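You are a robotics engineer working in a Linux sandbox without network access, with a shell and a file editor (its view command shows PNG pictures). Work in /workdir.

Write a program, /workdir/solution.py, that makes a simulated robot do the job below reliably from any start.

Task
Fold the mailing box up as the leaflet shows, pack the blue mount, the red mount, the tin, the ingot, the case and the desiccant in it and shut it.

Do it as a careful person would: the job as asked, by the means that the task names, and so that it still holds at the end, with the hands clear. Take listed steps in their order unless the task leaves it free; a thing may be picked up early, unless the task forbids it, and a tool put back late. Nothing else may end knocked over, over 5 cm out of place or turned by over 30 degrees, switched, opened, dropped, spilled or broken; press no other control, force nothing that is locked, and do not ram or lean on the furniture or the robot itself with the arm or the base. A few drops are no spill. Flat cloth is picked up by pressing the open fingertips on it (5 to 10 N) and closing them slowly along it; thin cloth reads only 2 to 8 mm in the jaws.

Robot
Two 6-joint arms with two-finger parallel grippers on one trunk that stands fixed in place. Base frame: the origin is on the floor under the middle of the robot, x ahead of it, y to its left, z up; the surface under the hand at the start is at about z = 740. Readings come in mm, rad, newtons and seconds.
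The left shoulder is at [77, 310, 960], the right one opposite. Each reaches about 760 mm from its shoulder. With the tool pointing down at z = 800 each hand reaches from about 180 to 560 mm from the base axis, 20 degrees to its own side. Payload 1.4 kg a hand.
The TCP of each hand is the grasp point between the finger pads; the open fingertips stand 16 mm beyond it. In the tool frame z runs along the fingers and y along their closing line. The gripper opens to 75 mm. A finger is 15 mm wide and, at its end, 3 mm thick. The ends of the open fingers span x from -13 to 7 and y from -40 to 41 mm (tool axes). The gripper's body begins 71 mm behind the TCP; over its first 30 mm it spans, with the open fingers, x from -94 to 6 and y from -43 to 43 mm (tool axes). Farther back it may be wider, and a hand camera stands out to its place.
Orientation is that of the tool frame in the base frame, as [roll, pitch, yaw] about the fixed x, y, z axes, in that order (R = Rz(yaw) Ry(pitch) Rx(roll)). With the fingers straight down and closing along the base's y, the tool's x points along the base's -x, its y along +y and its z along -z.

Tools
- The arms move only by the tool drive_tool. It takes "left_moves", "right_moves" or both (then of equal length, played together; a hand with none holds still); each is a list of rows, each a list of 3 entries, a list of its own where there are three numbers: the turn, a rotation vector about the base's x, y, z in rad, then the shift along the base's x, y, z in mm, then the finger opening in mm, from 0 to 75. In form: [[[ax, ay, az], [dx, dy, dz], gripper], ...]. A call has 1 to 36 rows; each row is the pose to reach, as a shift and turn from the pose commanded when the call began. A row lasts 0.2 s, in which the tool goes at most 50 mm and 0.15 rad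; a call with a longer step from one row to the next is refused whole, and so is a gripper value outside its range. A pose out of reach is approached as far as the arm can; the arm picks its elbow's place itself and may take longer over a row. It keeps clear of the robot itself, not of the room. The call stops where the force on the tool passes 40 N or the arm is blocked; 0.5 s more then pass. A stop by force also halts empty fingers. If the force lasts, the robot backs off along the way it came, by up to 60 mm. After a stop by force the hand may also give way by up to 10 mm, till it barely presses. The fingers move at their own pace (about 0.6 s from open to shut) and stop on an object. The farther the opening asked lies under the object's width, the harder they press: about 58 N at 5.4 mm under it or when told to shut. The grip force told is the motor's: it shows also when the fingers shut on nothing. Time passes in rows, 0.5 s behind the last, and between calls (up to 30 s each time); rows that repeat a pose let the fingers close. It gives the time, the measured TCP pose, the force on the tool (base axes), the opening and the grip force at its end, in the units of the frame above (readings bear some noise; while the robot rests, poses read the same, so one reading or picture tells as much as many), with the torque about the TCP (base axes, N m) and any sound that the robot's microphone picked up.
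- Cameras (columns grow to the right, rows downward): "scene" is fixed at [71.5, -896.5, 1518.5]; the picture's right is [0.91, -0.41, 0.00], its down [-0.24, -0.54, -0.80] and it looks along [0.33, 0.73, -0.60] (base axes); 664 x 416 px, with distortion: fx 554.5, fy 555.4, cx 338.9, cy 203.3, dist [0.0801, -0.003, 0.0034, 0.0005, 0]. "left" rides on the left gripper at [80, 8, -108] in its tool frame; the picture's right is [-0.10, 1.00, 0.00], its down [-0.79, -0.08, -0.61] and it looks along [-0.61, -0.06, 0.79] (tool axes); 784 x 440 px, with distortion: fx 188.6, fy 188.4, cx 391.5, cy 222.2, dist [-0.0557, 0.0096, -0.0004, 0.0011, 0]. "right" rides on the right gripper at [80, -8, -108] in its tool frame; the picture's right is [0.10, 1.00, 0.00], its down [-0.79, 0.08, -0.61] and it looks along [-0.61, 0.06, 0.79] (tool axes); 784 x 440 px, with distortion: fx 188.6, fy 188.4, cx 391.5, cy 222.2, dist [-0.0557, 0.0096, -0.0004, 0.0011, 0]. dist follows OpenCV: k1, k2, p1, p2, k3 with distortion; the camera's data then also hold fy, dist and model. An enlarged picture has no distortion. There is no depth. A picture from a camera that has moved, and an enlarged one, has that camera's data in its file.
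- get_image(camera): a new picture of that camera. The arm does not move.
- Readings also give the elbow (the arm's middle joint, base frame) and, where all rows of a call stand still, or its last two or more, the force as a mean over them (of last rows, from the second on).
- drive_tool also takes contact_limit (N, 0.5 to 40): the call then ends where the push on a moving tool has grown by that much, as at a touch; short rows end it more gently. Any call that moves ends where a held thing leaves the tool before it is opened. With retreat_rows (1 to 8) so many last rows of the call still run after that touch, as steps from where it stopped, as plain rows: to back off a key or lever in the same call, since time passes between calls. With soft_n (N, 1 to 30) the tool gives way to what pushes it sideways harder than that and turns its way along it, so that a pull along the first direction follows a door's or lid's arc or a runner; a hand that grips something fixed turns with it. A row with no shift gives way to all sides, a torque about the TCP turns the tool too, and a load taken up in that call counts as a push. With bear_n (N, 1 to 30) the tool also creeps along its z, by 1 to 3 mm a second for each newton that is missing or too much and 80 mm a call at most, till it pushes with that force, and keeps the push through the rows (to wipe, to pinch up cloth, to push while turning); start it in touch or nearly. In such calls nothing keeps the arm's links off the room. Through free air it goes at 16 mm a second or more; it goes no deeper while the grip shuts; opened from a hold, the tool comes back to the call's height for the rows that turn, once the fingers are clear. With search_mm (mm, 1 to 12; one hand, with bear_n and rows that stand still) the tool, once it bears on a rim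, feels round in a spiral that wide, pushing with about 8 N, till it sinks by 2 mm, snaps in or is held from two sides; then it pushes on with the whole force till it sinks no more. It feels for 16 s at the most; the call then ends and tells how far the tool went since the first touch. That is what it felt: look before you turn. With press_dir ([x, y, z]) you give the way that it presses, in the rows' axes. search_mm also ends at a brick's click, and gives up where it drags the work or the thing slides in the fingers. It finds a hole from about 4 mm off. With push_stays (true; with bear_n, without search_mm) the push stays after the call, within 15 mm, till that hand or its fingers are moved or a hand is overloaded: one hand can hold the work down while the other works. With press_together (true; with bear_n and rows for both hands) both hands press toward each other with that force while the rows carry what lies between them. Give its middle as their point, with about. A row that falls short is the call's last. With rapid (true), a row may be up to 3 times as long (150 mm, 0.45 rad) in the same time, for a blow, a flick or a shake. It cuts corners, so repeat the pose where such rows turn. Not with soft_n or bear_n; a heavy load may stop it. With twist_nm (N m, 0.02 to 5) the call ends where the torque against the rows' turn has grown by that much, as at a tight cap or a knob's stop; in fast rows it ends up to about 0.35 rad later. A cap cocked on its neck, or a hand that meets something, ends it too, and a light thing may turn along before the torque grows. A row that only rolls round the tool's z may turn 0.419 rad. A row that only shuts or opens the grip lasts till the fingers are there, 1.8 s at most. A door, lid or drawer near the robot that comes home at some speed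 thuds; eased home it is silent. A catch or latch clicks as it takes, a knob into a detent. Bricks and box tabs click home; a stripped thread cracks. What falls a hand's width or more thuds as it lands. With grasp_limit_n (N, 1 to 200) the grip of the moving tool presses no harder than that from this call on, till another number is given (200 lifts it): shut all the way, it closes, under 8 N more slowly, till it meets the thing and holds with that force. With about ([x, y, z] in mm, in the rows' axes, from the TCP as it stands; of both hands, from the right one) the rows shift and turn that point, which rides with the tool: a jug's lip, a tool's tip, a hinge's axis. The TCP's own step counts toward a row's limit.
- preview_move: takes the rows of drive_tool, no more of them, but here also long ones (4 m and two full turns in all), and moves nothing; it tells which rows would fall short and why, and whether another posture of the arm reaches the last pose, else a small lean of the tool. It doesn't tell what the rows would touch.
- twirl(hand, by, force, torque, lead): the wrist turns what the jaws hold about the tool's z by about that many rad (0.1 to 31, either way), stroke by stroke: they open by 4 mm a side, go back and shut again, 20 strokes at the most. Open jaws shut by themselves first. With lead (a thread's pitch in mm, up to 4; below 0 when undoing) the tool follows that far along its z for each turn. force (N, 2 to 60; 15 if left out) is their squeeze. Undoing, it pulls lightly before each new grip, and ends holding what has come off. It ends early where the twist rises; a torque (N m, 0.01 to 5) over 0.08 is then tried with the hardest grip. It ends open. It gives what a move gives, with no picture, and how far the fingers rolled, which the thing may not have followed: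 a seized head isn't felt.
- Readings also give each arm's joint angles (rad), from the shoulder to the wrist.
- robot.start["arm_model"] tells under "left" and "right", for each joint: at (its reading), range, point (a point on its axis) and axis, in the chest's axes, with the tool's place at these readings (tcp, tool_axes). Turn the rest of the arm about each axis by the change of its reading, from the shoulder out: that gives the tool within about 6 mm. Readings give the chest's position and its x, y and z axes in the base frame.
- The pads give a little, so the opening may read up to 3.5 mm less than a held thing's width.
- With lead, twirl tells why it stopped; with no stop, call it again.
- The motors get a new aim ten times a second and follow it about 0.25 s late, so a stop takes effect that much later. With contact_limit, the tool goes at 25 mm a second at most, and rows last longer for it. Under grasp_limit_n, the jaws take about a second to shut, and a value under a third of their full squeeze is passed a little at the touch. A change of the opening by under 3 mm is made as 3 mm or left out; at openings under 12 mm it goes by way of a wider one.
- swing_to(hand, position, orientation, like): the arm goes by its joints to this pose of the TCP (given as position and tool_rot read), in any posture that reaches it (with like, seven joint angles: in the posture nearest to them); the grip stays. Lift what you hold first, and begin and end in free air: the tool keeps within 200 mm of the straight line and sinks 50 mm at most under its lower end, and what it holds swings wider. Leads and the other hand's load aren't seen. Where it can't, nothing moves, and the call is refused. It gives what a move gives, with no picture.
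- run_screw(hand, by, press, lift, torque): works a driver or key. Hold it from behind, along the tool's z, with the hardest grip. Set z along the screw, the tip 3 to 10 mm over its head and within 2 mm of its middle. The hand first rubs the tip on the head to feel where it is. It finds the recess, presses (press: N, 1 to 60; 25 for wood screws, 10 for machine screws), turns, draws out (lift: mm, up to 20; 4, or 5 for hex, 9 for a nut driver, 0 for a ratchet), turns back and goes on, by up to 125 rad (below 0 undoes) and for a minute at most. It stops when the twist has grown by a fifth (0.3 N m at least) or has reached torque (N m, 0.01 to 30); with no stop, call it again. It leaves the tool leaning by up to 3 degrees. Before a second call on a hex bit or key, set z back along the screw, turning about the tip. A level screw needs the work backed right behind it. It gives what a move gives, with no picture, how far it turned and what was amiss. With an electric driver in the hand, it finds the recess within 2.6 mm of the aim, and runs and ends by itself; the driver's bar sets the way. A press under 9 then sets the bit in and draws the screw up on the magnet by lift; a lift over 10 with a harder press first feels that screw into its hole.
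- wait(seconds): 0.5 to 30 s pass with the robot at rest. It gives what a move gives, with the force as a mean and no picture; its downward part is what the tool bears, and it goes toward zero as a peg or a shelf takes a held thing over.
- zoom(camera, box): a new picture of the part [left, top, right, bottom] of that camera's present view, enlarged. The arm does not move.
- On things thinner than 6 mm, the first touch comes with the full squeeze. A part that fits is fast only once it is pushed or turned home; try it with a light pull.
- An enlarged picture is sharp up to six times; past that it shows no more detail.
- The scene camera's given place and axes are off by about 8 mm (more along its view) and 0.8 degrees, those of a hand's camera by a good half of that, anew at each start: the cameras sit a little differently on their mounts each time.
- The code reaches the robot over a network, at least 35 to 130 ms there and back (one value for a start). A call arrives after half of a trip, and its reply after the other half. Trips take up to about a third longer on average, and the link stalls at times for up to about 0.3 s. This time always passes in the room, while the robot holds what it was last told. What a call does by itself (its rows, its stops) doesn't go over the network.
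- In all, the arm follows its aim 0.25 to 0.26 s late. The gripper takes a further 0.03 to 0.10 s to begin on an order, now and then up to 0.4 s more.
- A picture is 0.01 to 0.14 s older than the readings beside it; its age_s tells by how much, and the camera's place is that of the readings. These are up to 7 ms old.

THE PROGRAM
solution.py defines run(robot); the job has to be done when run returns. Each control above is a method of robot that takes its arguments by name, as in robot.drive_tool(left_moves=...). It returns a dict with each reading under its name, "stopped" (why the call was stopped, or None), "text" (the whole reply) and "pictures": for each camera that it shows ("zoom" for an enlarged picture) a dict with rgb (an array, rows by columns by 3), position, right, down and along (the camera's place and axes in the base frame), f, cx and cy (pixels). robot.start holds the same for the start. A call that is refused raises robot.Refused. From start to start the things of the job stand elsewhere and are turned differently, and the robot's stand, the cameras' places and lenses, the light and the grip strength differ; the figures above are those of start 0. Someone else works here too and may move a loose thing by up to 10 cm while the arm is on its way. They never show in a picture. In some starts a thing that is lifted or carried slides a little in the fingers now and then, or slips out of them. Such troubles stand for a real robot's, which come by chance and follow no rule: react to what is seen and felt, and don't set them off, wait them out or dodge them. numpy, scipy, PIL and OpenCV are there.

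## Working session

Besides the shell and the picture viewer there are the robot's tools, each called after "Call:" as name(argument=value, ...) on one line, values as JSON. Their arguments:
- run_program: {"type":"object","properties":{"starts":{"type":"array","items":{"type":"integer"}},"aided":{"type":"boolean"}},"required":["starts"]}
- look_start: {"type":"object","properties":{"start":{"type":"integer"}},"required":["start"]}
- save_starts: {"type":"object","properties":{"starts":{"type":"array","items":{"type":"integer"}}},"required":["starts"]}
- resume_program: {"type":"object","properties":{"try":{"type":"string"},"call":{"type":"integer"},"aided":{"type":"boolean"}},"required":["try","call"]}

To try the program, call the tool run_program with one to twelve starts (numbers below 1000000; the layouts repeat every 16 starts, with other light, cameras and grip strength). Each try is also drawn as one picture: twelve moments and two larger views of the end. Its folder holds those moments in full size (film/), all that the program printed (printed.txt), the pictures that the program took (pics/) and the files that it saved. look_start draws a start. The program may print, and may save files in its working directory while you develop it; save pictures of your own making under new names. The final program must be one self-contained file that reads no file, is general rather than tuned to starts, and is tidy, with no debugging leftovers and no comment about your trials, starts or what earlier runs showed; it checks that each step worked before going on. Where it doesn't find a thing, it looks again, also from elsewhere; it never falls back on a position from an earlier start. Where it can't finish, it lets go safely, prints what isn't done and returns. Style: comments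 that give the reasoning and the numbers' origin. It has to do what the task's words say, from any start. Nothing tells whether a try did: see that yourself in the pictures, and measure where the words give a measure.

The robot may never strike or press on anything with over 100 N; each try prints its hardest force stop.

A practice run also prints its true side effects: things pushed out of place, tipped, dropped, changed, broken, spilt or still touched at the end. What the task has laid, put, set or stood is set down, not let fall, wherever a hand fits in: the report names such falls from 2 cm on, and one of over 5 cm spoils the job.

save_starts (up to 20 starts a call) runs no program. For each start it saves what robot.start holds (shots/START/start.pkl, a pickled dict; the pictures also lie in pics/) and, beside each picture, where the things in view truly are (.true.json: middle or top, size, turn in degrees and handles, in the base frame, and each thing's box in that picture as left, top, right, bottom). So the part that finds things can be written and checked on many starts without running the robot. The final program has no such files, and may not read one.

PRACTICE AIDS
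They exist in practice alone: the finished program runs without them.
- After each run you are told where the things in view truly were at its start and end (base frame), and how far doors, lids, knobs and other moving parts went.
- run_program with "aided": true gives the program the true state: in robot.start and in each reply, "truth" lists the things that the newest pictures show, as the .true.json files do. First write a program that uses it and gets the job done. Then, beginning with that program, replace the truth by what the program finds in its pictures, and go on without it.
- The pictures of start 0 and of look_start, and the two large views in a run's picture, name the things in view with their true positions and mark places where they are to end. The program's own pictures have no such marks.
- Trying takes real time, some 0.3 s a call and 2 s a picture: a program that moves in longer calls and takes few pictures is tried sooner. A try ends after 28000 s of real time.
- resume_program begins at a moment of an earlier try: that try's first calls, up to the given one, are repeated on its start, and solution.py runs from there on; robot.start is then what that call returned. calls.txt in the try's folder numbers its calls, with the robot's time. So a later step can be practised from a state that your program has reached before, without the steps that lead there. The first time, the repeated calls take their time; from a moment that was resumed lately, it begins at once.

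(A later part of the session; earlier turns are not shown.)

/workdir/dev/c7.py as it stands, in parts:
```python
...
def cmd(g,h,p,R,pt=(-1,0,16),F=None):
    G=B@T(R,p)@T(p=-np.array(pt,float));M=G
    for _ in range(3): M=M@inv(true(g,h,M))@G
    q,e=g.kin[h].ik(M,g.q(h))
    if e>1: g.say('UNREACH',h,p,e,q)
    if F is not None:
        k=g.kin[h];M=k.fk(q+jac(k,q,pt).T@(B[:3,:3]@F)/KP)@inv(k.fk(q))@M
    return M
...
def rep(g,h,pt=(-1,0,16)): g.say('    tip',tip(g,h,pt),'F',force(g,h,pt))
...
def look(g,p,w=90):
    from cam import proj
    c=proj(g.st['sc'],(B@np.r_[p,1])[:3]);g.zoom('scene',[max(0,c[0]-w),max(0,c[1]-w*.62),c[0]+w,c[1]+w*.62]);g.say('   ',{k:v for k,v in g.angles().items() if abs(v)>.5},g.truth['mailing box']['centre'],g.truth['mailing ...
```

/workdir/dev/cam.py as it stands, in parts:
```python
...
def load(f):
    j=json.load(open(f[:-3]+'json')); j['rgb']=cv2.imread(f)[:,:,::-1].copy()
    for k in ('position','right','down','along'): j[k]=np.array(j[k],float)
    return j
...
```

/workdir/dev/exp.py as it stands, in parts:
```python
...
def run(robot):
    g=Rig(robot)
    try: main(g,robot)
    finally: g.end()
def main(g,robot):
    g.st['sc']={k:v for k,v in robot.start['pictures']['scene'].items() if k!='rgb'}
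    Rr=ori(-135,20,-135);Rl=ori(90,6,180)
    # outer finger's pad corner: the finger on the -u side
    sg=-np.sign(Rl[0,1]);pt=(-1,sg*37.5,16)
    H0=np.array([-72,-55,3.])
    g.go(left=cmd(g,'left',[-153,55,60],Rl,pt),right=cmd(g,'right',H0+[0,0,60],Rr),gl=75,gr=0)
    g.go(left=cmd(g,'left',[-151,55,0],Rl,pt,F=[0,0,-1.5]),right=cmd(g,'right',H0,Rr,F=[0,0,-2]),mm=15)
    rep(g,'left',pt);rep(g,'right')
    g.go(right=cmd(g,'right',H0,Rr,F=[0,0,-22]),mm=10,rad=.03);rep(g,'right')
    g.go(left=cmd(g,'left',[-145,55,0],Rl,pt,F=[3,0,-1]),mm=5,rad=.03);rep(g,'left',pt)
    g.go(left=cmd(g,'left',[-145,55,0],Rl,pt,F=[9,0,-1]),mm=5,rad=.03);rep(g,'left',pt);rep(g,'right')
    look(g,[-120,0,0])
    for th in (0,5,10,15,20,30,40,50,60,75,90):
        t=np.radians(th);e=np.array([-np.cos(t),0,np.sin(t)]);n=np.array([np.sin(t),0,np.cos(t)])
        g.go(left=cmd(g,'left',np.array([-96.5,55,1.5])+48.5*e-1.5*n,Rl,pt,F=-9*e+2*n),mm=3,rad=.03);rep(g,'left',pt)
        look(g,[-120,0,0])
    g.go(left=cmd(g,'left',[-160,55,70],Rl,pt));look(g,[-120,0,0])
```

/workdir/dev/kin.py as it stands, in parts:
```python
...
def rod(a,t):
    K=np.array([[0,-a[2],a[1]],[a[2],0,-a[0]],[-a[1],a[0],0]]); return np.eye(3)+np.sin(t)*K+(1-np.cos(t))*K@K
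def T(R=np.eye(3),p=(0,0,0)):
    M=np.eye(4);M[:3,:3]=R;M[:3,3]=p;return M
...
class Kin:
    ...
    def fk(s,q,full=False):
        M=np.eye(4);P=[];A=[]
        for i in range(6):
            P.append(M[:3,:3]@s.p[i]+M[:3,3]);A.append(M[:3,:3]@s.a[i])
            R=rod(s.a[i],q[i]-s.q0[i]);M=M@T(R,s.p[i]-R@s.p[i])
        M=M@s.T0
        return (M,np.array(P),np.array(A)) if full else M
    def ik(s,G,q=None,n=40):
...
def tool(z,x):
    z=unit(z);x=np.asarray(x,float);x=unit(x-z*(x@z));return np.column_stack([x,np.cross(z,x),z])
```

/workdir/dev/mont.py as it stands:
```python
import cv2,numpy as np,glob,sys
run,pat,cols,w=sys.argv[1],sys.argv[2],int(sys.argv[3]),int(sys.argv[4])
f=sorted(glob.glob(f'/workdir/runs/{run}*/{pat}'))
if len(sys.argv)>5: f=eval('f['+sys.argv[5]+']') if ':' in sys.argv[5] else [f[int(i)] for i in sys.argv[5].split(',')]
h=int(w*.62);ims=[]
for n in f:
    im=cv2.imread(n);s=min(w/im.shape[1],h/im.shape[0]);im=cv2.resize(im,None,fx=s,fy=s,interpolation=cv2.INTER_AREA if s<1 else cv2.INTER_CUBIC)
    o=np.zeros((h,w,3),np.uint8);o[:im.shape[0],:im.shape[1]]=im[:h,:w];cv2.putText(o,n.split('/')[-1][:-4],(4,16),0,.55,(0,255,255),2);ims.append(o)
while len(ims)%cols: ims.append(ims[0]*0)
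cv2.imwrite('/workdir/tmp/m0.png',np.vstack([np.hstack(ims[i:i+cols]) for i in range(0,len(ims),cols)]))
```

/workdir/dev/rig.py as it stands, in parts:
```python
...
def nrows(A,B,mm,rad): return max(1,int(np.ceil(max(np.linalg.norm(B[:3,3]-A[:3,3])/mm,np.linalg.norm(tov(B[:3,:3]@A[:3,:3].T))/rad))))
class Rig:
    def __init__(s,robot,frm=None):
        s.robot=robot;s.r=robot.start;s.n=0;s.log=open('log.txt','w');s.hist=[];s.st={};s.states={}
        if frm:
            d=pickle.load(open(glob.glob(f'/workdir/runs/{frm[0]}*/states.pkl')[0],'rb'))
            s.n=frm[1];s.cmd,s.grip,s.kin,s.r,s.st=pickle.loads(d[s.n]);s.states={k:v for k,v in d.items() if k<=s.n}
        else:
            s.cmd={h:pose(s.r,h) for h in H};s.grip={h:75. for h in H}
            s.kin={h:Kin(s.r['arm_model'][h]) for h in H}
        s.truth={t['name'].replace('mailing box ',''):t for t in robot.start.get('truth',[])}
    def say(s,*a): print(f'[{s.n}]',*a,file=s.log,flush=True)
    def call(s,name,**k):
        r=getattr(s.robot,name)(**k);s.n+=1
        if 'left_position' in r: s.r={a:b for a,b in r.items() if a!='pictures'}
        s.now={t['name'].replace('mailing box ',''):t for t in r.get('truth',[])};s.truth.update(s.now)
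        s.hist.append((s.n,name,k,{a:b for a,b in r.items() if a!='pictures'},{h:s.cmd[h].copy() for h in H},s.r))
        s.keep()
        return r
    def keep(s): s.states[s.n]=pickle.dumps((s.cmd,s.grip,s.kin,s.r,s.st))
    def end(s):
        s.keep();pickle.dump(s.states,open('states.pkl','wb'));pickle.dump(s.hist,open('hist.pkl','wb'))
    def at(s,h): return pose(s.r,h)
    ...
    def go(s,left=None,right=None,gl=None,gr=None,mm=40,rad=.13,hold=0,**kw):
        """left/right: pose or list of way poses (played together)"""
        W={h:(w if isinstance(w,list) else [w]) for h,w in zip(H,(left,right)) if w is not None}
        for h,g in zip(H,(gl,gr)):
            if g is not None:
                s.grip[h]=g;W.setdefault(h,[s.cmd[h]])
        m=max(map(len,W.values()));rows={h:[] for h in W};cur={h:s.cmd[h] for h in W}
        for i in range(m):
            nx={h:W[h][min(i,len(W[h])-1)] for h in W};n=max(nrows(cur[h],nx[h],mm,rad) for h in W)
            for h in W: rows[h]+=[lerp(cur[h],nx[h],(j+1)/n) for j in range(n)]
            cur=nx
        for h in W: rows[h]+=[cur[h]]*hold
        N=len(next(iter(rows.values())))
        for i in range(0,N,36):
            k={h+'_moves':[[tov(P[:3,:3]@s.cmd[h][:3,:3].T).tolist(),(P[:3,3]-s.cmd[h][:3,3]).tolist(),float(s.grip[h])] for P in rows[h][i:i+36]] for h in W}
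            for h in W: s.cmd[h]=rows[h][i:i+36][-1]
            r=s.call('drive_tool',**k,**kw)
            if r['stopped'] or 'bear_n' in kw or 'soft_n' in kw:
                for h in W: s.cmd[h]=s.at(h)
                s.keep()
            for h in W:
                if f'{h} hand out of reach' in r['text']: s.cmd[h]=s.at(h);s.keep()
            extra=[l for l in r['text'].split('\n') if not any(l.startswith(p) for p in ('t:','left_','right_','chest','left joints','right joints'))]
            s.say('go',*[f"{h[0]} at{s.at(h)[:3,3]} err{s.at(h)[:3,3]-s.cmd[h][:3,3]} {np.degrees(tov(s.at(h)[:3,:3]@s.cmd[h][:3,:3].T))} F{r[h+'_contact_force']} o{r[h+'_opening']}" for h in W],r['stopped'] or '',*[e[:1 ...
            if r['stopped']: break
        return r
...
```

```bash
cd /workdir; cat > dev/plan.py <<'E'
from rig import *
from scipy.spatial import cKDTree
S7=pickle.load(open('/workdir/shots/7/start.pkl','rb'));K={h:Kin(S7['arm_model'][h]) for h in H}
def boxpts(a,b,st=8):
    return np.stack(np.meshgrid(*[np.linspace(a[i],b[i],max(2,int((b[i]-a[i])/st)+1)) for i in range(3)]),-1).reshape(-1,3)
_c={}
def hand(o):
    if o in _c: return _c[o]
    f=[]
    for z in np.linspace(16,-71,14):
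        w=np.interp(-z,[-16,-3,3,15,30,50,71],[3,6,8,12,18,26,28]);xl=np.interp(-z,[-16,5,35,62,71],[-7,-22,-45,-88,-88])
        for sg in (1,-1): f.append(boxpts([xl,0,z],[6,w,z])*[1,sg,1]+[0,sg*o/2,0])
    f+=[boxpts([-96,-44,-95],[8,44,-71],12),boxpts([72,-21,-135],[100,21,-100],12),boxpts([-20,-8,-125],[72,8,-112],12)]
    f.append(np.array([[-44+30*np.cos(a),30*np.sin(a),z] for a in np.linspace(0,6.28,14) for z in np.linspace(-95,-200,9)]))
    _c[o]=np.vstack(f);return _c[o]
def app(M,P): return P@M[:3,:3].T+M[:3,3]
def arm(h,M,q=None):
    if q is None:
        b=np.array([60,300 if h=='left' else -300]);q=np.array([-np.arctan2(M[1,3]-b[1],M[0,3]-b[0]),.8,1.3,1.,1.57,0])
    q,e=K[h].ik(M,q,60);_,Q,A=K[h].fk(q,True)
    L=lambda a,b,n,r:np.c_[a+np.linspace(0,1,n)[:,None]*(b-a),np.full(n,r)]
    w=app(M,np.array([-44,0,-166.]))
    S=np.vstack([L(Q[1],Q[2],8,45),L(Q[2],Q[3],12,53),L(Q[3]-A[3]*30,Q[3]+A[3]*30,3,42),L(w-A[4]*30,w+A[4]*30,3,52)])
    mg=np.minimum(q-K[h].lim[:,0],K[h].lim[:,1]-q).min()
    return dict(q=q,e=e,S=S,M=M,mg=np.degrees(mg))
def clear(a,b,oa=0,ob=0):
    A,B=a['S'],b['S'];d=(np.linalg.norm(A[:,None,:3]-B[None,:,:3],axis=2)-A[:,None,3]-B[None,:,3]).min()
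    ha,hb=cKDTree(app(a['M'],hand(oa))),cKDTree(app(b['M'],hand(ob)))
    d=min(d,(ha.query(B[:,:3])[0]-B[:,3]).min()+5,(hb.query(A[:,:3])[0]-A[:,3]).min()+5)
    return d,ha.query(hb.data)[0].min()-4
def ori(az,lean=0,lean_az=0):
    a=np.radians(az);l=np.radians(lean_az)
    return rod([-np.sin(l),np.cos(l),0],np.radians(lean))@tool([0,0,-1],[np.cos(a),np.sin(a),0])
def place(B,p,R,pt=(-1,0,16)): return B@T(R,p)@T(p=-np.array(pt,float))
E
cat > tmp/s1.py <<'E'
import sys;sys.path.insert(0,'dev')
from plan import *
B=T(rod([0,0,1],np.radians(-3.05)),[468.3,92.3,740])
Rl=ori(90,6,180);pt=(-1,-np.sign(Rl[0,1])*37.5,16)
Ls=[arm('left',place(B,p,Rl,pt)) for p in ([-145,70,0],[-96,70,50])];print([(l['e'],l['mg']) for l in Ls])
out=[]
for az in range(-180,180,30):
  for lean in (15,25,35):
    for la in (-150,-120,-90,-60):
        r=arm('right',place(B,[-75,-65,3],ori(az,lean,la)))
        if r['e']>1 or r['mg']<8: continue
        c=np.min([clear(l,r,75,0) for l in Ls],0);out.append((min(c),az,lean,la,c,round(r['mg'])))
for o in sorted(out,key=lambda o:-o[0])[:40:3]: print(o)
E
python3 tmp/s1.py
```

```text
[(np.float64(0.007916222487636612), np.float64(54.42323640073042)), (np.float64(0.009119920086492211), np.float64(50.0346806239947))]
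(np.float64(52.46673232247031), 150, 35, -90, array([66.7, 52.5]), 50)
(np.float64(40.817724650456704), 150, 35, -60, array([42.1, 40.8]), 46)
(np.float64(35.605864228027755), -150, 35, -60, array([40.4, 35.6]), 41)
(np.float64(29.038031438514935), -180, 25, -60, array([33.3, 29. ]), 40)
(np.float64(23.61332565144806), 120, 35, -90, array([25.6, 23.6]), 20)
(np.float64(18.358498950771942), 150, 25, -120, array([51.2, 18.4]), 46)
(np.float64(15.857218477358018), 150, 15, -90, array([24.8, 15.9]), 48)
(np.float64(11.884537126083176), 120, 35, -60, array([24.4, 11.9]), 27)
(np.float64(10.192050105197076), -150, 25, -90, array([30. , 10.2]), 62)
(np.float64(7.5991198512729685), 150, 25, -150, array([15.9,  7.6]), 44)
(np.float64(5.27078161962069), -120, 35, -90, array([27.2,  5.3]), 62)
(np.float64(2.6141396922455247), -90, 35, -60, array([20.9,  2.6]), 46)
(np.float64(0.5693650508529897), 120, 25, -120, array([12.3,  0.6]), 16)
(np.float64(-0.18449914107393184), -120, 35, -120, array([11.8, -0.2]), 63)
```

```bash
cd /workdir; python3 - <<'E'
import re
s=open('dev/rig.py').read()
s=s.replace("""            for h in W:
                if f'{h} hand out of reach' in r['text']: s.cmd[h]=s.at(h);s.keep()
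""","""            if 'hand out of reach' in r['text']:
                for h in W: s.cmd[h]=s.at(h)
                s.keep();s.say('SHORT',r['text'][r['text'].find('hand out of')-6:][:250])
                if s.strict: raise Short()
""").replace("class Rig:\n","class Short(Exception): pass\nclass Rig:\n    strict=True\n")
open('dev/rig.py','w').write(s)
s=open('dev/exp.py').read()
s=s.replace("Rr=ori(-135,20,-135)","Rr=ori(165,30,-90)").replace("[-72,-55,3.]","[-75,-65,3.]").replace(",55,",",70,").replace("    finally: g.end()","    except Short: pass\n    finally: g.end()")
s=s.replace("    g.go(left=cmd(g,'left',[-153,70,60]","    g.go(left=cmd(g,'left',[-153,120,100],Rl,pt),right=cmd(g,'right',H0+[0,-120,100],Rr),gl=75,gr=0)\n    g.go(left=cmd(g,'left',[-153,70,60]")
open('dev/exp.py','w').write(s)
E
```

```text
(no output)
```

Call:
run_program(starts=[7], aided=true)

```text
start 7: the program ran to its end; ended at 28 s after 31 calls; force stops 0; side effects: rt box is still touched; picture: runs/015_start7/film.png
truly, at the start (base frame, mm): mailing box middle [468.0, 92.0, 741.0], turned -3.0 degrees; blue mount middle [373.0, -186.0, 749.0], turned -61.0 degrees; mailing box inside top [468.0, 94.0, 743.0], turned -3.0 degrees; red mount middle [502.0, -272.0, 749.0], turned -158.0 degrees; tin middle [481.0, -377.0, 750.0], turned 49.0 degrees; ingot middle [696.0, -197.0, 748.0], turned -62.0 degrees; case middle [607.0, -236.0, 749.0], turned 175.0 degrees; desiccant middle [401.0, -302.0, 751.0], turned 25.0 degrees; mailing box left front ear middle [342.0, -14.0, 741.0], turned to -0.0 degrees (shut 90.0, open 0.0); mailing box left side middle [348.0, 99.0, 741.0], turned to 0.0 degrees (shut 90.0, open 0.0); mailing box left back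 ear middle [354.0, 209.0, 741.0], turned to 0.0 degrees (shut 90.0, open 0.0); mailing box front wall middle [463.0, -18.0, 741.0], turned to -0.0 degrees (shut 90.0, open 0.0); mailing box wall top middle [461.0, -45.0, 741.0], turned to -0.0 degrees (shut 90.0, open 0.0); mailing box inner wall middle [460.0, -72.0, 741.0], turned to 0.0 degrees (shut 90.0, open 0.0); mailing box back wall middle [474.0, 203.0, 741.0], turned to -0.0 degrees (shut 90.0, open 0.0); mailing box left lid wing middle [369.0, 317.0, 741.0], turned to 0.0 degrees (shut 90.0, open 0.0)
truly, at the end (base frame, mm): mailing box middle [481.0, 79.0, 742.0], turned -12.0 degrees; blue mount middle [373.0, -186.0, 749.0], turned -61.0 degrees; mailing box inside top [481.0, 80.0, 743.0], turned -12.0 degrees; red mount middle [502.0, -272.0, 749.0], turned -158.0 degrees; tin middle [481.0, -377.0, 750.0], turned 49.0 degrees; ingot middle [696.0, -197.0, 748.0], turned -62.0 degrees; case middle [607.0, -236.0, 749.0], turned 175.0 degrees; desiccant middle [401.0, -302.0, 751.0], turned 25.0 degrees; mailing box left front ear middle [340.0, -7.0, 742.0], turned to 0.5 degrees (shut 90.0, open 0.0); mailing box front wall middle [458.0, -30.0, 742.0], turned to 1.1 degrees (shut 90.0, open 0.0); mailing box left side middle [363.0, 103.0, 742.0], turned to 0.0 degrees (shut 90.0, open 0.0); mailing box wall top middle [453.0, -57.0, 742.0], turned to -0.0 degrees (shut 90.0, open 0.0); mailing box left back ear middle [386.0, 211.0, 742.0], turned to -0.0 degrees (shut 90.0, open 0.0); mailing box inner wall middle [447.0, -83.0, 743.0], turned to -0.0 degrees (shut 90.0, open 0.0); mailing box back wall middle [504.0, 187.0, 742.0], turned to -0.0 degrees (shut 90.0, open 0.0); mailing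 box left lid wing middle [418.0, 316.0, 742.0], turned to 0.0 degrees (shut 90.0, open 0.0)
truly, parts that move: mailing box left front ear turns from 90 (shut) to 0 (open) degrees: -0 at the start, -0 to 0.5 on the way, 0.5 at the end; mailing box left side turns from 90 (shut) to 0 (open) degrees: 0 at the start, 0 to 8.5 on the way, 0 at the end; mailing box left back ear turns from 90 (shut) to 0 (open) degrees: 0 at the start, 0 to 0 on the way, -0 at the end; mailing box front wall turns from 90 (shut) to 0 (open) degrees: -0 at the start, -0 to 1.1 on the way, 1.1 at the end; mailing box wall top turns from 90 (shut) to 0 (open) degrees: -0 at the start, -0 to -0 on the way, -0 at the end; mailing box inner wall turns from 90 (shut) to 0 (open) degrees: 0 at the start, 0 to 0 on the way, -0 at the end; mailing box back wall turns from 90 (shut) to 0 (open) degrees: -0 at the start, -1.2 to -0 on the way, -0 at the end; mailing box left lid wing turns from 90 (shut) to 0 (open) degrees: 0 at the start, 0 to 0 on the way, 0 at the end
```

```bash
cd /workdir; cat runs/015*/log.txt | grep -v '] go' | cut -c1-200; python3 dev/mont.py 015 'pics/*zoom.png' 4 400
```

```text
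[3]     tip [-151.5   69.     1.3] F [ 0.2  0.3 -2.6]
[3]     tip [-78.7 -70.1   0.6] F [ 0.4  1.2 -2.5]
[4]     tip [-81.5 -73.   -4. ] F [ -1.5  -5.1 -13.7]
[5]     tip [-142.4   68.5    1.4] F [ 2.8  0.2 -1.2]
[6]     tip [-124.4   73.8    3. ] F [ 5.5 -1.9  4. ]
[6]     tip [-80.8 -73.6  -3.9] F [ -1.6  -4.9 -13.8]
[7]     {'left side': 1.0} [478.0, 83.0, 741.0] -9.0
[8]     tip [-118.6   74.8    4.3] F [ 4.4 -2.3  6.5]
[9]     {'left side': 2.4} [480.0, 79.0, 742.0] -12.0
[10]     tip [-118.3   75.2    6.6] F [ 4.3 -2.5  7.2]
[11]     {'left side': 4.7} [481.0, 79.0, 742.0] -12.0
[12]     tip [-118.3   74.6    9.2] F [ 4.3 -2.5  7.5]
[13]     {'left side': 6.8, 'back wall': -0.8} [481.0, 79.0, 742.0] -12.0
[14]     tip [-117.8   75.1   11.4] F [ 4.2 -2.6  7.9]
[15]     {'left side': 8.5, 'front wall': 0.9, 'back wall': -1.2} [481.0, 79.0, 743.0] -12.0
[16]     tip [-82.   55.6  25.2] F [1.1 0.  2.7]
[17]     {'front wall': 1.1} [481.0, 79.0, 742.0] -12.0
[18]     tip [-70.3  52.6  34.6] F [-0.2  0.2  1.7]
[19]     {'front wall': 1.1} [481.0, 79.0, 742.0] -12.0
[20]     tip [-71.2  56.   37.3] F [-0.4 -0.2  1.8]
[21]     {'front wall': 1.1} [481.0, 79.0, 742.0] -12.0
[22]     tip [-72.   56.5  41.3] F [-0.1 -0.   0.2]
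[23]     {'front wall': 1.1} [481.0, 79.0, 742.0] -12.0
[24]     tip [-74.5  57.9  42.4] F [ 0.1  0.  -0.5]
[25]     {'front wall': 1.1} [481.0, 79.0, 742.0] -12.0
[26]     tip [-80.8  60.5  40.6] F [ 0.2  0.2 -0.9]
[27]     {'front wall': 1.1} [481.0, 79.0, 742.0] -12.0
[28]     tip [-88.1  64.7  36.2] F [ 0.1  0.  -0.7]
[29]     {'front wall': 1.1} [481.0, 79.0, 742.0] -12.0
[31]     {'front wall': 1.1} [481.0, 79.0, 742.0] -12.0
```

View /workdir/tmp/m0.png

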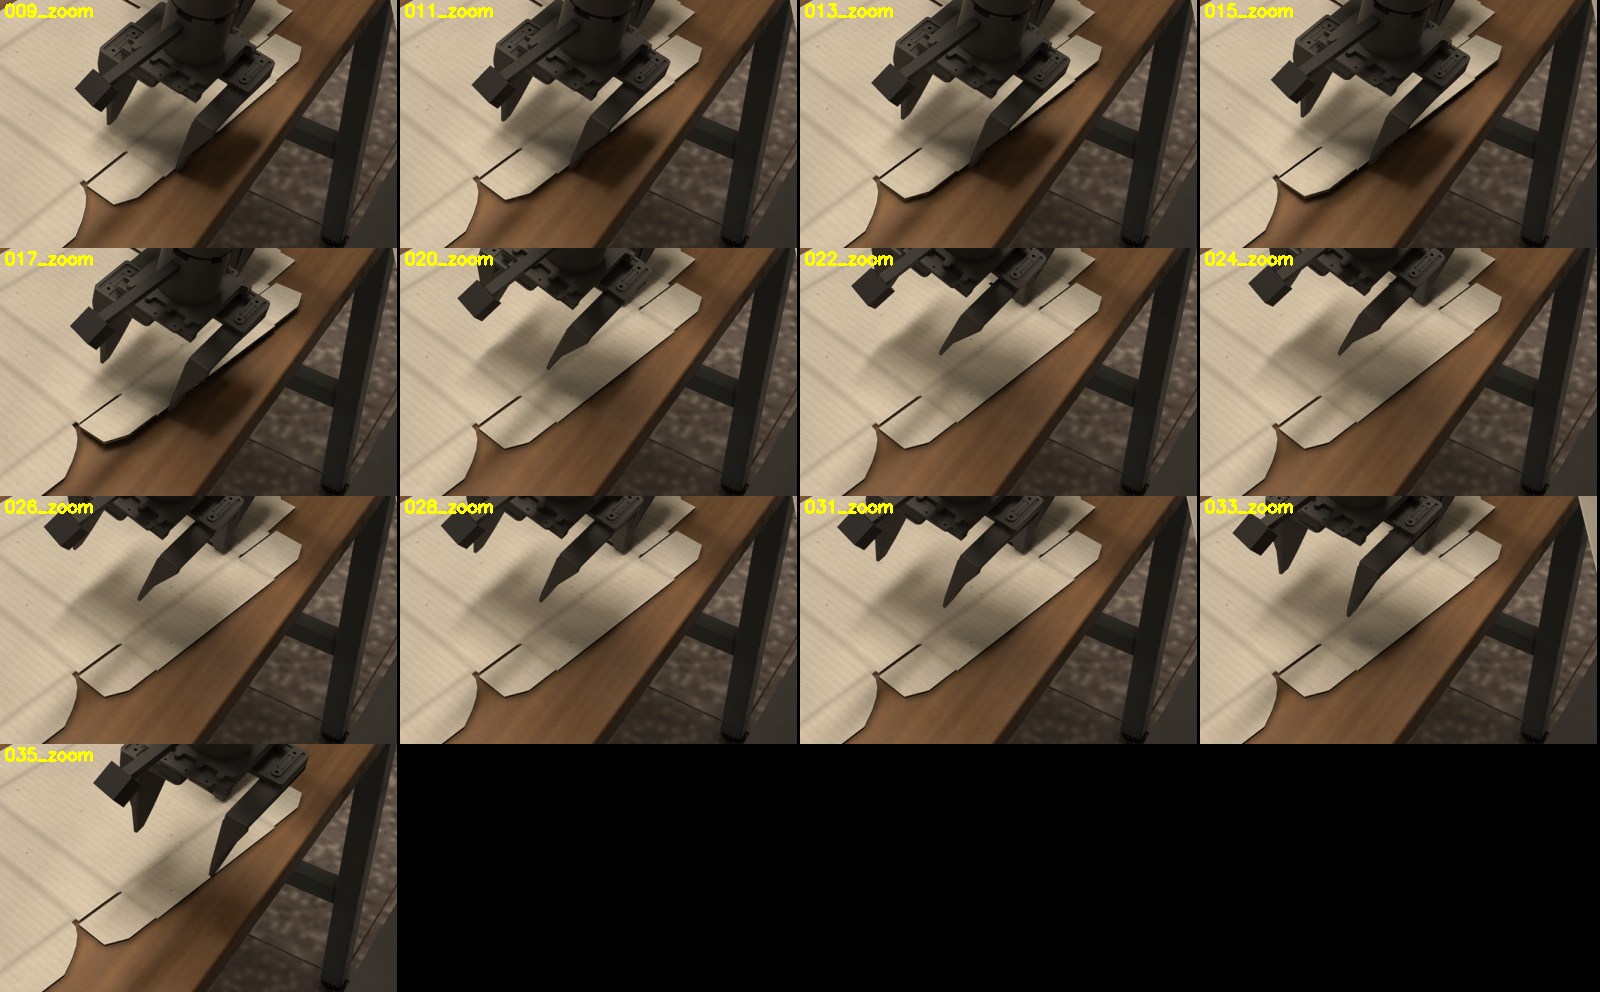

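```bash
cd /workdir; cat > dev/exp.py <<'E'
from c7 import *
def run(robot):
    g=Rig(robot)
    try: main(g,robot)
    except Short: pass
    finally: g.end()
def main(g,robot):
    g.st['sc']={k:v for k,v in robot.start['pictures']['scene'].items() if k!='rgb'}
    v=20;L=48.5;P=12
    def inner(R,o): return (-1,np.sign(R[0,1])*o/2,16)
    R=ori(90,2.5,180);o=75
    g.go(left=cmd(g,'left',[-74,v,40],R,inner(R,o)),right=T(p=[0,-80,60])@g.cmd['right'],gl=75)
    g.go(left=cmd(g,'left',[-74,v,3],R,inner(R,o),F=[0,0,-2]),mm=10);rep(g,'left',inner(R,o))
    R=ori(90,4,180)
    g.go(left=cmd(g,'left',[-74,v,3],R,inner(R,o),F=[0,0,-P]),mm=10,rad=.03);rep(g,'left',inner(R,o))
    for k in range(4):
        o-=3;r=g.go(gl=o,hold=1);g.say('   grip',r['left_grip_force'],r['left_opening'])
        if r['left_grip_force']>6: break
    look(g,[-120,0,0])
    u=-73.5+(75-o)/2*0-(75-o)/2
    for ths in ((5,10,15,20),(25,30),(35,39),(43,47)):
        for th in ths:
            t=np.radians(th);d=o+1-L;phi=np.degrees(np.arctan2(L*np.sin(t)-3,d+L*np.cos(t)))
            R=ori(90,phi+1.5,0)
            r=g.go(left=cmd(g,'left',[u,v,3],R,inner(R,o),F=[0,0,-P]),mm=10,rad=.03);g.say('   grip',th,r['left_grip_force'],r['left_opening'],r['left_torque']);look(g,[-120,0,0])
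        o-=3;u-=1.5;r=g.go(gl=o,hold=1);g.say('   grip',r['left_grip_force'],r['left_opening'])
    g.go(gl=75,hold=3);look(g,[-120,0,0])
    g.go(left=T(p=[0,0,80])@g.cmd['left']);look(g,[-120,0,0])
E
```

```text
(no output)
```

Call:
run_program(starts=[7], aided=true)

```text
start 7: the program ran to its end; ended at 24 s after 28 calls; force stops 0; side effects: rt box is still touched; picture: runs/016_start7/film.png
truly, at the start (base frame, mm): mailing box middle [468.0, 92.0, 741.0], turned -3.0 degrees; blue mount middle [373.0, -186.0, 749.0], turned -61.0 degrees; mailing box inside top [468.0, 94.0, 743.0], turned -3.0 degrees; red mount middle [502.0, -272.0, 749.0], turned -158.0 degrees; tin middle [481.0, -377.0, 750.0], turned 49.0 degrees; ingot middle [696.0, -197.0, 748.0], turned -62.0 degrees; case middle [607.0, -236.0, 749.0], turned 175.0 degrees; desiccant middle [401.0, -302.0, 751.0], turned 25.0 degrees; mailing box left front ear middle [342.0, -14.0, 741.0], turned to -0.0 degrees (shut 90.0, open 0.0); mailing box left side middle [348.0, 99.0, 741.0], turned to 0.0 degrees (shut 90.0, open 0.0); mailing box left back ear middle [354.0, 209.0, 741.0], turned to 0.0 degrees (shut 90.0, open 0.0); mailing box front wall middle [463.0, -18.0, 741.0], turned to -0.0 degrees (shut 90.0, open 0.0); mailing box wall top middle [461.0, -45.0, 741.0], turned to -0.0 degrees (shut 90.0, open 0.0); mailing box inner wall middle [460.0, -72.0, 741.0], turned to 0.0 degrees (shut 90.0, open 0.0); mailing box back wall middle [474.0, 203.0, 741.0], turned to -0.0 degrees (shut 90.0, open 0.0); mailing box left lid wing middle [369.0, 317.0, 741.0], turned to 0.0 degrees (shut 90.0, open 0.0)
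truly, at the end (base frame, mm): mailing box middle [464.0, 92.0, 741.0], turned -3.0 degrees; blue mount middle [373.0, -186.0, 749.0], turned -61.0 degrees; mailing box inside top [464.0, 94.0, 743.0], turned -3.0 degrees; red mount middle [502.0, -272.0, 749.0], turned -158.0 degrees; tin middle [481.0, -377.0, 750.0], turned 49.0 degrees; ingot middle [696.0, -197.0, 748.0], turned -62.0 degrees; case middle [607.0, -236.0, 749.0], turned 175.0 degrees; desiccant middle [401.0, -302.0, 751.0], turned 25.0 degrees; mailing box left side middle [343.0, 99.0, 742.0], turned to 1.6 degrees (shut 90.0, open 0.0); mailing box left back ear middle [350.0, 209.0, 742.0], turned to 0.1 degrees (shut 90.0, open 0.0); mailing box back wall middle [470.0, 203.0, 741.0], turned to 0.1 degrees (shut 90.0, open 0.0); mailing box left front ear middle [337.0, -14.0, 742.0], turned to -0.0 degrees (shut 90.0, open 0.0); mailing box front wall middle [458.0, -19.0, 742.0], turned to 0.0 degrees (shut 90.0, open 0.0); mailing box wall top middle [456.0, -46.0, 742.0], turned to 0.0 degrees (shut 90.0, open 0.0); mailing box left lid wing middle [366.0, 317.0, 741.0], turned to 0.0 degrees (shut 90.0, open 0.0); mailing box inner wall middle [455.0, -73.0, 742.0], turned to -0.0 degrees (shut 90.0, open 0.0)
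truly, parts that move: mailing box left front ear turns from 90 (shut) to 0 (open) degrees: -0 at the start, -0 to -0 on the way, -0 at the end; mailing box left side turns from 90 (shut) to 0 (open) degrees: 0 at the start, 0 to 17.4 on the way, 1.6 at the end; mailing box left back ear turns from 90 (shut) to 0 (open) degrees: 0 at the start, 0 to 0.2 on the way, 0.1 at the end; mailing box front wall turns from 90 (shut) to 0 (open) degrees: -0 at the start, -0 to -0 on the way, 0 at the end; mailing box wall top turns from 90 (shut) to 0 (open) degrees: -0 at the start, -0 to -0 on the way, 0 at the end; mailing box inner wall turns from 90 (shut) to 0 (open) degrees: 0 at the start, 0 to 0 on the way, -0 at the end; mailing box back wall turns from 90 (shut) to 0 (open) degrees: -0 at the start, -0 to 0.1 on the way, 0.1 at the end; mailing box left lid wing turns from 90 (shut) to 0 (open) degrees: 0 at the start, 0 to 0 on the way, 0 at the end
```

```bash
cd /workdir; cat runs/016*/log.txt | grep -v '] go' | cut -c1-200; python3 dev/mont.py 016 'pics/*zoom.png' 4 400 :12
```

```text
[2]     tip [-77.6  20.7   4.2] F [ 0.9  0.1 -3.4]
[3]     tip [-79.3  19.3   3.6] F [  0.5   0.4 -12.5]
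[4]    grip 2.4 72.2
[5]    grip 1.7 69.5
[6]    grip 2.9 66.1
[7]    grip 9.9 65.1
[8]     {} [465.0, 92.0, 741.0] -3.0
[9]    grip 5 8.7 64.8 [-0.06, -0.69, -0.03]
[10]     {'left side': 7.3} [465.0, 92.0, 741.0] -3.0
[11]    grip 10 7.2 64.4 [-0.03, -0.65, -0.06]
[12]     {'left side': 12.6} [465.0, 92.0, 741.0] -3.0
[13]    grip 15 5.1 64.1 [-0.05, -0.75, 0.03]
[14]     {'left side': 17.4} [465.0, 92.0, 741.0] -3.0
[15]    grip 20 0.1 62.7 [-0.05, -0.46, -0.05]
[16]     {'left side': 1.6} [465.0, 92.0, 741.0] -3.0
[17]    grip 0.0 59.5
[18]    grip 25 0.1 59.3 [0.04, -0.41, 0.01]
[19]     {'left side': 1.6} [464.0, 92.0, 741.0] -3.0
[20]    grip 30 0.0 59.3 [-0.01, -0.48, -0.01]
[21]     {'left side': 1.6} [464.0, 92.0, 741.0] -3.0
[22]    grip 0.1 55.9
[23]    grip 35 0.1 55.8 [-0.02, -0.37, -0.11]
[24]     {'left side': 1.6} [464.0, 92.0, 741.0] -3.0
[24] UNREACH left [-82.5, 20, 3] 6.611897132667007 [ 0.5  1.2  0.9  1.5  1.3 -1.2]
[25]    grip 39 0.0 55.8 [-0.01, -0.39, -0.06]
[26]     {'left side': 1.6} [464.0, 92.0, 741.0] -3.0
[27]    grip 0.0 55.8
[27] UNREACH left [-84.0, 20, 3] 83.34150848798865 [ 0.5  1.4  0.6  1.5  1.3 -1.2]
[28] SHORT 
left hand out of reach, approached as far as the arm can: row 5 (row 5: joint 4 at its end (1 is at the shoulder); short by 3.0 mm and 0.052 rad)
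right_position: [317.1, -364.2, 1012.2]
right_tool_rot: [3.14, 0.01, 3.138]
right_contact_force: [-2.5,
```

View /workdir/tmp/m0.png

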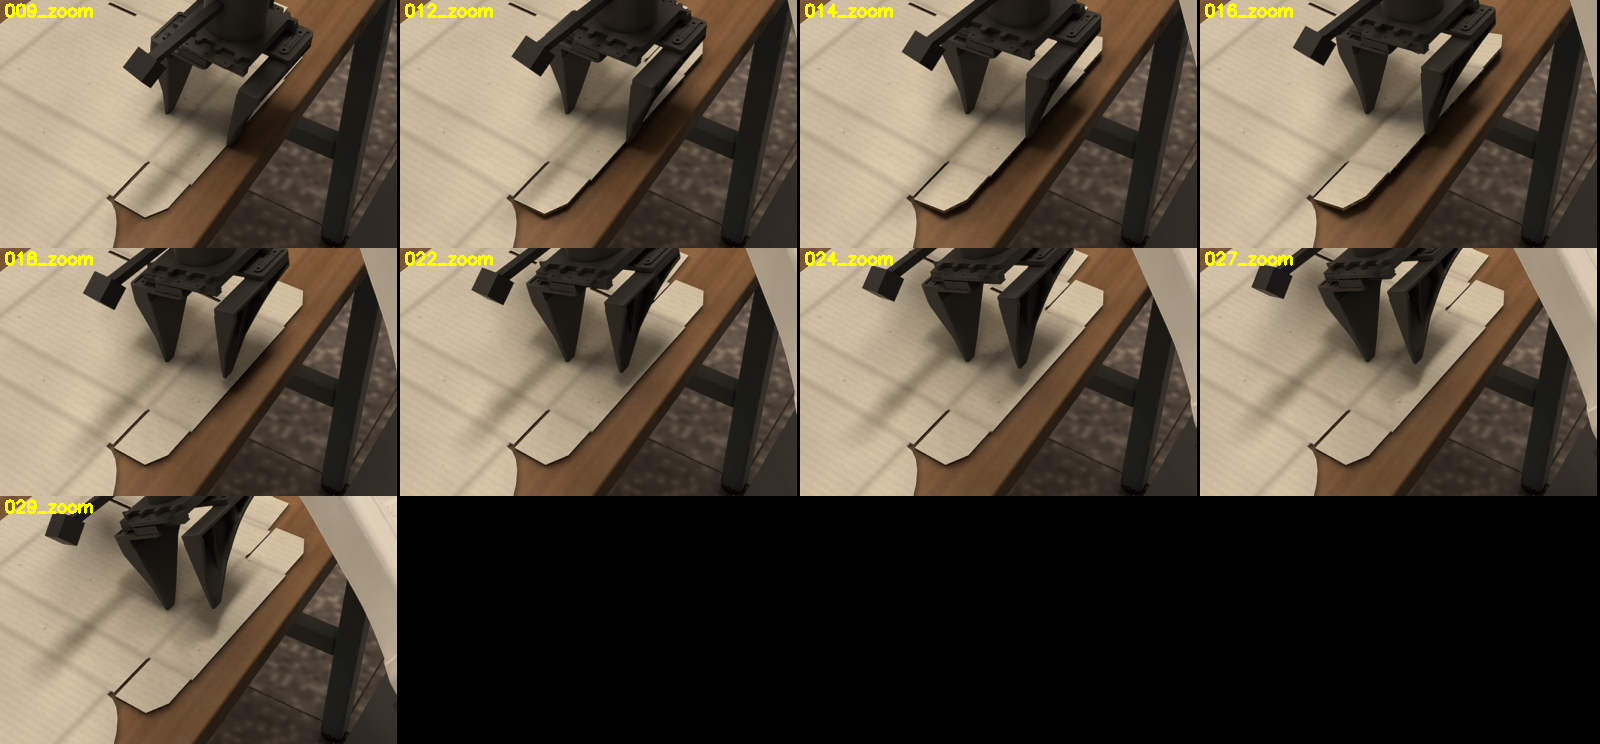

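```bash
cd /workdir; cat > dev/exp.py <<'E'
from c7 import *
def run(robot):
    g=Rig(robot,('016',11))
    try: main(g,robot)
    except Short: pass
    finally: g.end()
def main(g,robot):
    v=20;L=48.5;P=12;o=63;u=-79.5
    def inner(R,o): return (-1,np.sign(R[0,1])*o/2,16)
    r=g.r
    for th in (15,20,24,28,32,35,38):
        if r['left_grip_force']<9:
            o-=3;u-=1.5;r=g.go(gl=o,hold=1);g.say('   step',r['left_grip_force'],r['left_opening'])
        t=np.radians(th);d=15;phi=np.degrees(np.arctan2(L*np.sin(t)-3,d+L*np.cos(t)))
        R=ori(90,phi+1.5,0)
        r=g.go(left=cmd(g,'left',[u,v,3],R,inner(R,o),F=[0,0,-P]),mm=10,rad=.03);g.say('   grip',th,r['left_grip_force'],r['left_opening'],r['left_torque']);look(g,[-120,0,0])
    g.go(gl=75,hold=3);look(g,[-120,0,0])
    g.go(left=T(p=[0,0,80])@g.cmd['left']);look(g,[-120,0,0])
    g.call('wait',seconds=20);look(g,[-120,0,0])
E
```

```text
(no output)
```

Call:
resume_program(try="016_start7", call=11, aided=true)

```text
start 7: the program ran to its end; ended at 51 s after 27 calls; force stops 0; side effects: none; picture: runs/017_start7/film.png
truly, at the start (base frame, mm): mailing box middle [468.0, 92.0, 741.0], turned -3.0 degrees; blue mount middle [373.0, -186.0, 749.0], turned -61.0 degrees; mailing box inside top [468.0, 94.0, 743.0], turned -3.0 degrees; red mount middle [502.0, -272.0, 749.0], turned -158.0 degrees; tin middle [481.0, -377.0, 750.0], turned 49.0 degrees; ingot middle [696.0, -197.0, 748.0], turned -62.0 degrees; case middle [607.0, -236.0, 749.0], turned 175.0 degrees; desiccant middle [401.0, -302.0, 751.0], turned 25.0 degrees; mailing box left front ear middle [342.0, -14.0, 741.0], turned to -0.0 degrees (shut 90.0, open 0.0); mailing box left side middle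 [348.0, 99.0, 741.0], turned to 0.0 degrees (shut 90.0, open 0.0); mailing box left back ear middle [354.0, 209.0, 741.0], turned to 0.0 degrees (shut 90.0, open 0.0); mailing box front wall middle [463.0, -18.0, 741.0], turned to -0.0 degrees (shut 90.0, open 0.0); mailing box wall top middle [461.0, -45.0, 741.0], turned to -0.0 degrees (shut 90.0, open 0.0); mailing box inner wall middle [460.0, -72.0, 741.0], turned to 0.0 degrees (shut 90.0, open 0.0); mailing box back wall middle [474.0, 203.0, 741.0], turned to -0.0 degrees (shut 90.0, open 0.0); mailing box left lid wing middle [369.0, 317.0, 741.0], turned to 0.0 degrees (shut 90.0, open 0.0)
truly, at the end (base frame, mm): mailing box middle [465.0, 91.0, 742.0], turned -3.0 degrees; blue mount middle [373.0, -186.0, 749.0], turned -61.0 degrees; mailing box inside top [465.0, 93.0, 743.0], turned -3.0 degrees; red mount middle [502.0, -272.0, 749.0], turned -158.0 degrees; tin middle [481.0, -377.0, 750.0], turned 49.0 degrees; ingot middle [696.0, -197.0, 748.0], turned -62.0 degrees; case middle [607.0, -236.0, 749.0], turned 175.0 degrees; desiccant middle [401.0, -302.0, 751.0], turned 25.0 degrees; mailing box left side middle [344.0, 97.0, 742.0], turned to 0.1 degrees (shut 90.0, open 0.0); mailing box left back ear middle [350.0, 207.0, 742.0], turned to 0.2 degrees (shut 90.0, open 0.0); mailing box left front ear middle [339.0, -15.0, 742.0], turned to -0.0 degrees (shut 90.0, open 0.0); mailing box back wall middle [471.0, 202.0, 742.0], turned to -0.0 degrees (shut 90.0, open 0.0); mailing box front wall middle [459.0, -20.0, 742.0], turned to 0.0 degrees (shut 90.0, open 0.0); mailing box wall top middle [458.0, -47.0, 742.0], turned to 0.0 degrees (shut 90.0, open 0.0); mailing box inner wall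 middle [456.0, -74.0, 742.0], turned to -0.0 degrees (shut 90.0, open 0.0); mailing box left lid wing middle [366.0, 316.0, 742.0], turned to 0.0 degrees (shut 90.0, open 0.0)
truly, parts that move: mailing box left front ear turns from 90 (shut) to 0 (open) degrees: -0 at the start, -0 to -0 on the way, -0 at the end; mailing box left side turns from 90 (shut) to 0 (open) degrees: 0 at the start, 0 to 12.6 on the way, 0.1 at the end; mailing box left back ear turns from 90 (shut) to 0 (open) degrees: 0 at the start, 0 to 0.2 on the way, 0.2 at the end; mailing box front wall turns from 90 (shut) to 0 (open) degrees: -0 at the start, -0 to -0 on the way, 0 at the end; mailing box wall top turns from 90 (shut) to 0 (open) degrees: -0 at the start, -0 to -0 on the way, 0 at the end; mailing box inner wall turns from 90 (shut) to 0 (open) degrees: 0 at the start, 0 to 0 on the way, -0 at the end; mailing box back wall turns from 90 (shut) to 0 (open) degrees: -0 at the start, -0 to 0.1 on the way, -0 at the end; mailing box left lid wing turns from 90 (shut) to 0 (open) degrees: 0 at the start, 0 to 0 on the way, 0 at the end
```

```bash
cd /workdir; cat runs/017*/log.txt | grep -v '] go' | cut -c1-200; python3 dev/mont.py 017 'pics/*zoom.png' 4 400 :12
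```

```text
[12]    step 0.1 60.4
[13]    grip 15 0.0 60.2 [-0.02, -0.51, 0.0]
[14]     {} [467.0, 92.0, 741.0] -3.0
[15]    step 0.0 57.0
[16]    grip 20 0.1 56.8 [-0.1, -0.46, 0.02]
[17]     {} [466.0, 92.0, 741.0] -3.0
[18]    step 0.2 53.6
[19]    grip 24 0.1 53.4 [-0.15, -0.47, 0.0]
[20]     {} [466.0, 92.0, 741.0] -3.0
[21]    step 0.0 50.2
[22]    grip 28 0.0 50.0 [-0.09, -0.46, -0.01]
[23]     {} [465.0, 92.0, 741.0] -3.0
[24]    step 0.1 46.4
[25]    grip 32 0.1 46.4 [0.0, -0.31, -0.04]
[26]     {} [465.0, 91.0, 741.0] -3.0
[27]    step 0.0 46.4
[28]    grip 35 0.1 46.4 [-0.05, -0.28, -0.01]
[29]     {} [465.0, 91.0, 741.0] -3.0
[30]    step 0.1 42.0
[31]    grip 38 0.0 41.8 [-0.02, -0.34, 0.02]
[32]     {} [464.0, 91.0, 741.0] -3.0
[34]     {} [464.0, 91.0, 741.0] -3.0
[36]     {} [465.0, 91.0, 742.0] -3.0
[38]     {} [465.0, 91.0, 742.0] -3.0
```

View /workdir/tmp/m0.png

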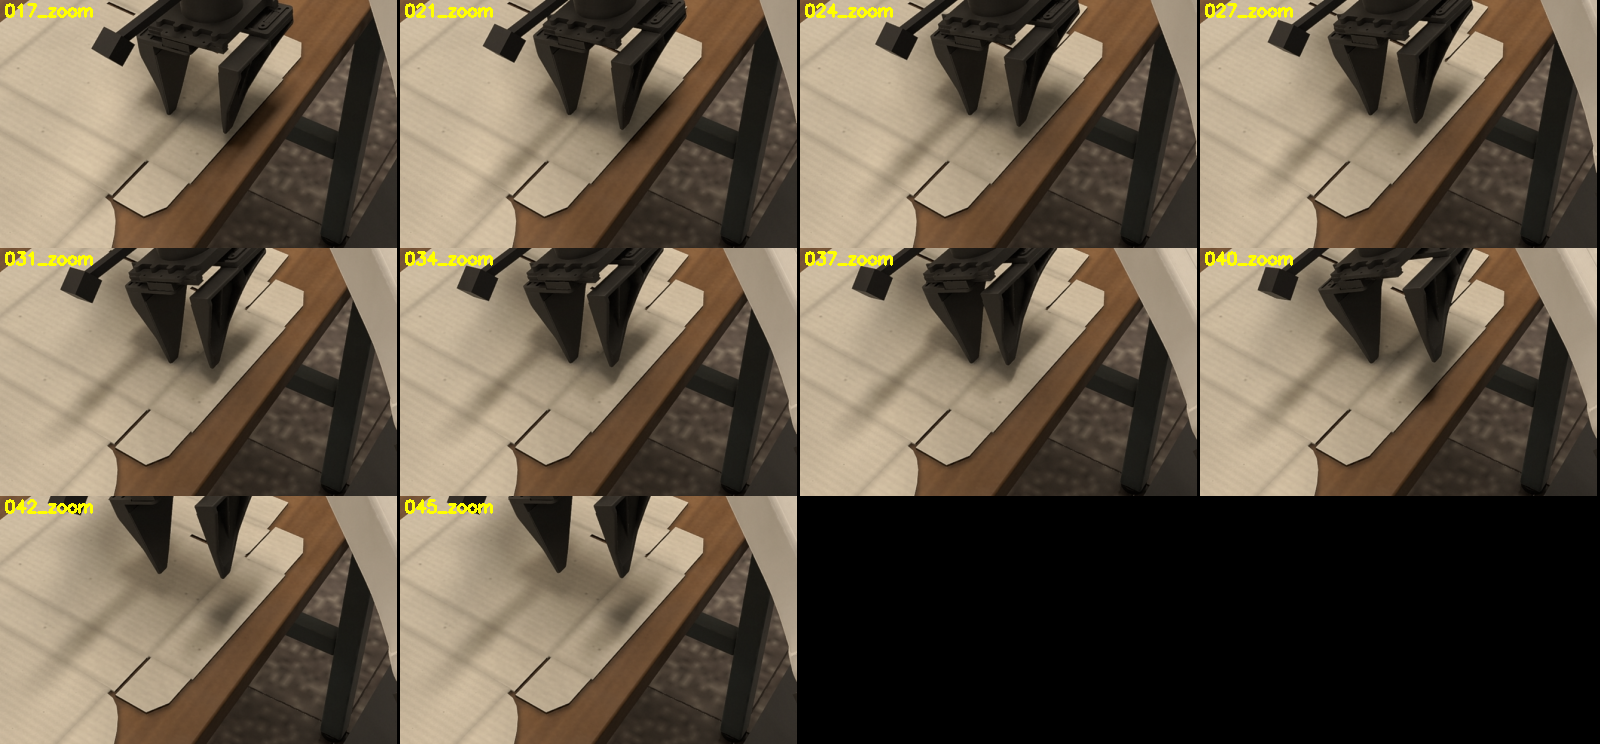

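```bash
cd /workdir; cat > dev/exp.py <<'E'
from c7 import *
import c7
def run(robot):
    g=Rig(robot)
    try: main(g,robot)
    except Short: pass
    finally: g.end()
def setB(g):
    t=g.truth['mailing box'];c7.B[:]=T(rod([0,0,1],np.radians(t['yaw'])),[*t['centre'][:2],740]);g.st['B']=c7.B.copy()
def main(g,robot):
    g.st['sc']={k:v for k,v in robot.start['pictures']['scene'].items() if k!='rgb'}
    R=ori(180)
    g.go(left=cmd(g,'left',[0,70,40],R),gl=75)
    g.go(left=cmd(g,'left',[0,70,3],R,F=[0,0,-2]),mm=10)
    g.go(left=cmd(g,'left',[0,70,3],R,F=[0,0,-8]),mm=10,rad=.03)
    g.go(left=cmd(g,'left',[-68,70,3],R,F=[-4,0,-8]),mm=10,rad=.03)
    g.go(left=cmd(g,'left',[-68,70,3],R,F=[0,0,-3]),mm=10,rad=.03)
    g.go(left=cmd(g,'left',[-68,70,80],R));look(g,[-190,0,0]);setB(g)
    Rr=ori(165,30,-90);Rl=ori(90,25,180);pt=(-1,-np.sign(Rl[0,1])*37.5,16);H0=np.array([-70,-70,3.]);v=60
    g.go(left=cmd(g,'left',[-165,120,80],Rl,pt),right=cmd(g,'right',H0+[0,-120,100],Rr),gr=0)
    g.go(left=cmd(g,'left',[-160,v,40],Rl,pt),right=cmd(g,'right',H0+[0,0,40],Rr))
    g.go(left=cmd(g,'left',[-152,v,-18],Rl,pt),right=cmd(g,'right',H0,Rr,F=[0,0,-2]),mm=15)
    g.go(right=cmd(g,'right',H0,Rr,F=[0,0,-22]),mm=10,rad=.03);rep(g,'right')
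    pt=(-1,pt[1],-2)
    for th in (0,15,30,45):
        t=np.radians(th);e=np.array([-np.cos(t),0,np.sin(t)]);n=np.array([np.sin(t),0,np.cos(t)])
        g.go(left=cmd(g,'left',np.array([-96.5,v,1.5])+48.5*e-1.5*n,Rl,pt,F=-1.5*e+min(th/5,2)*n),mm=4,rad=.03);rep(g,'left',pt)
        look(g,[-120,0,0])
    g.go(left=cmd(g,'left',[-175,v,25],Rl,pt),mm=8);look(g,[-120,0,0])
    g.call('wait',seconds=20);look(g,[-120,0,0])
E
```

```text
(no output)
```

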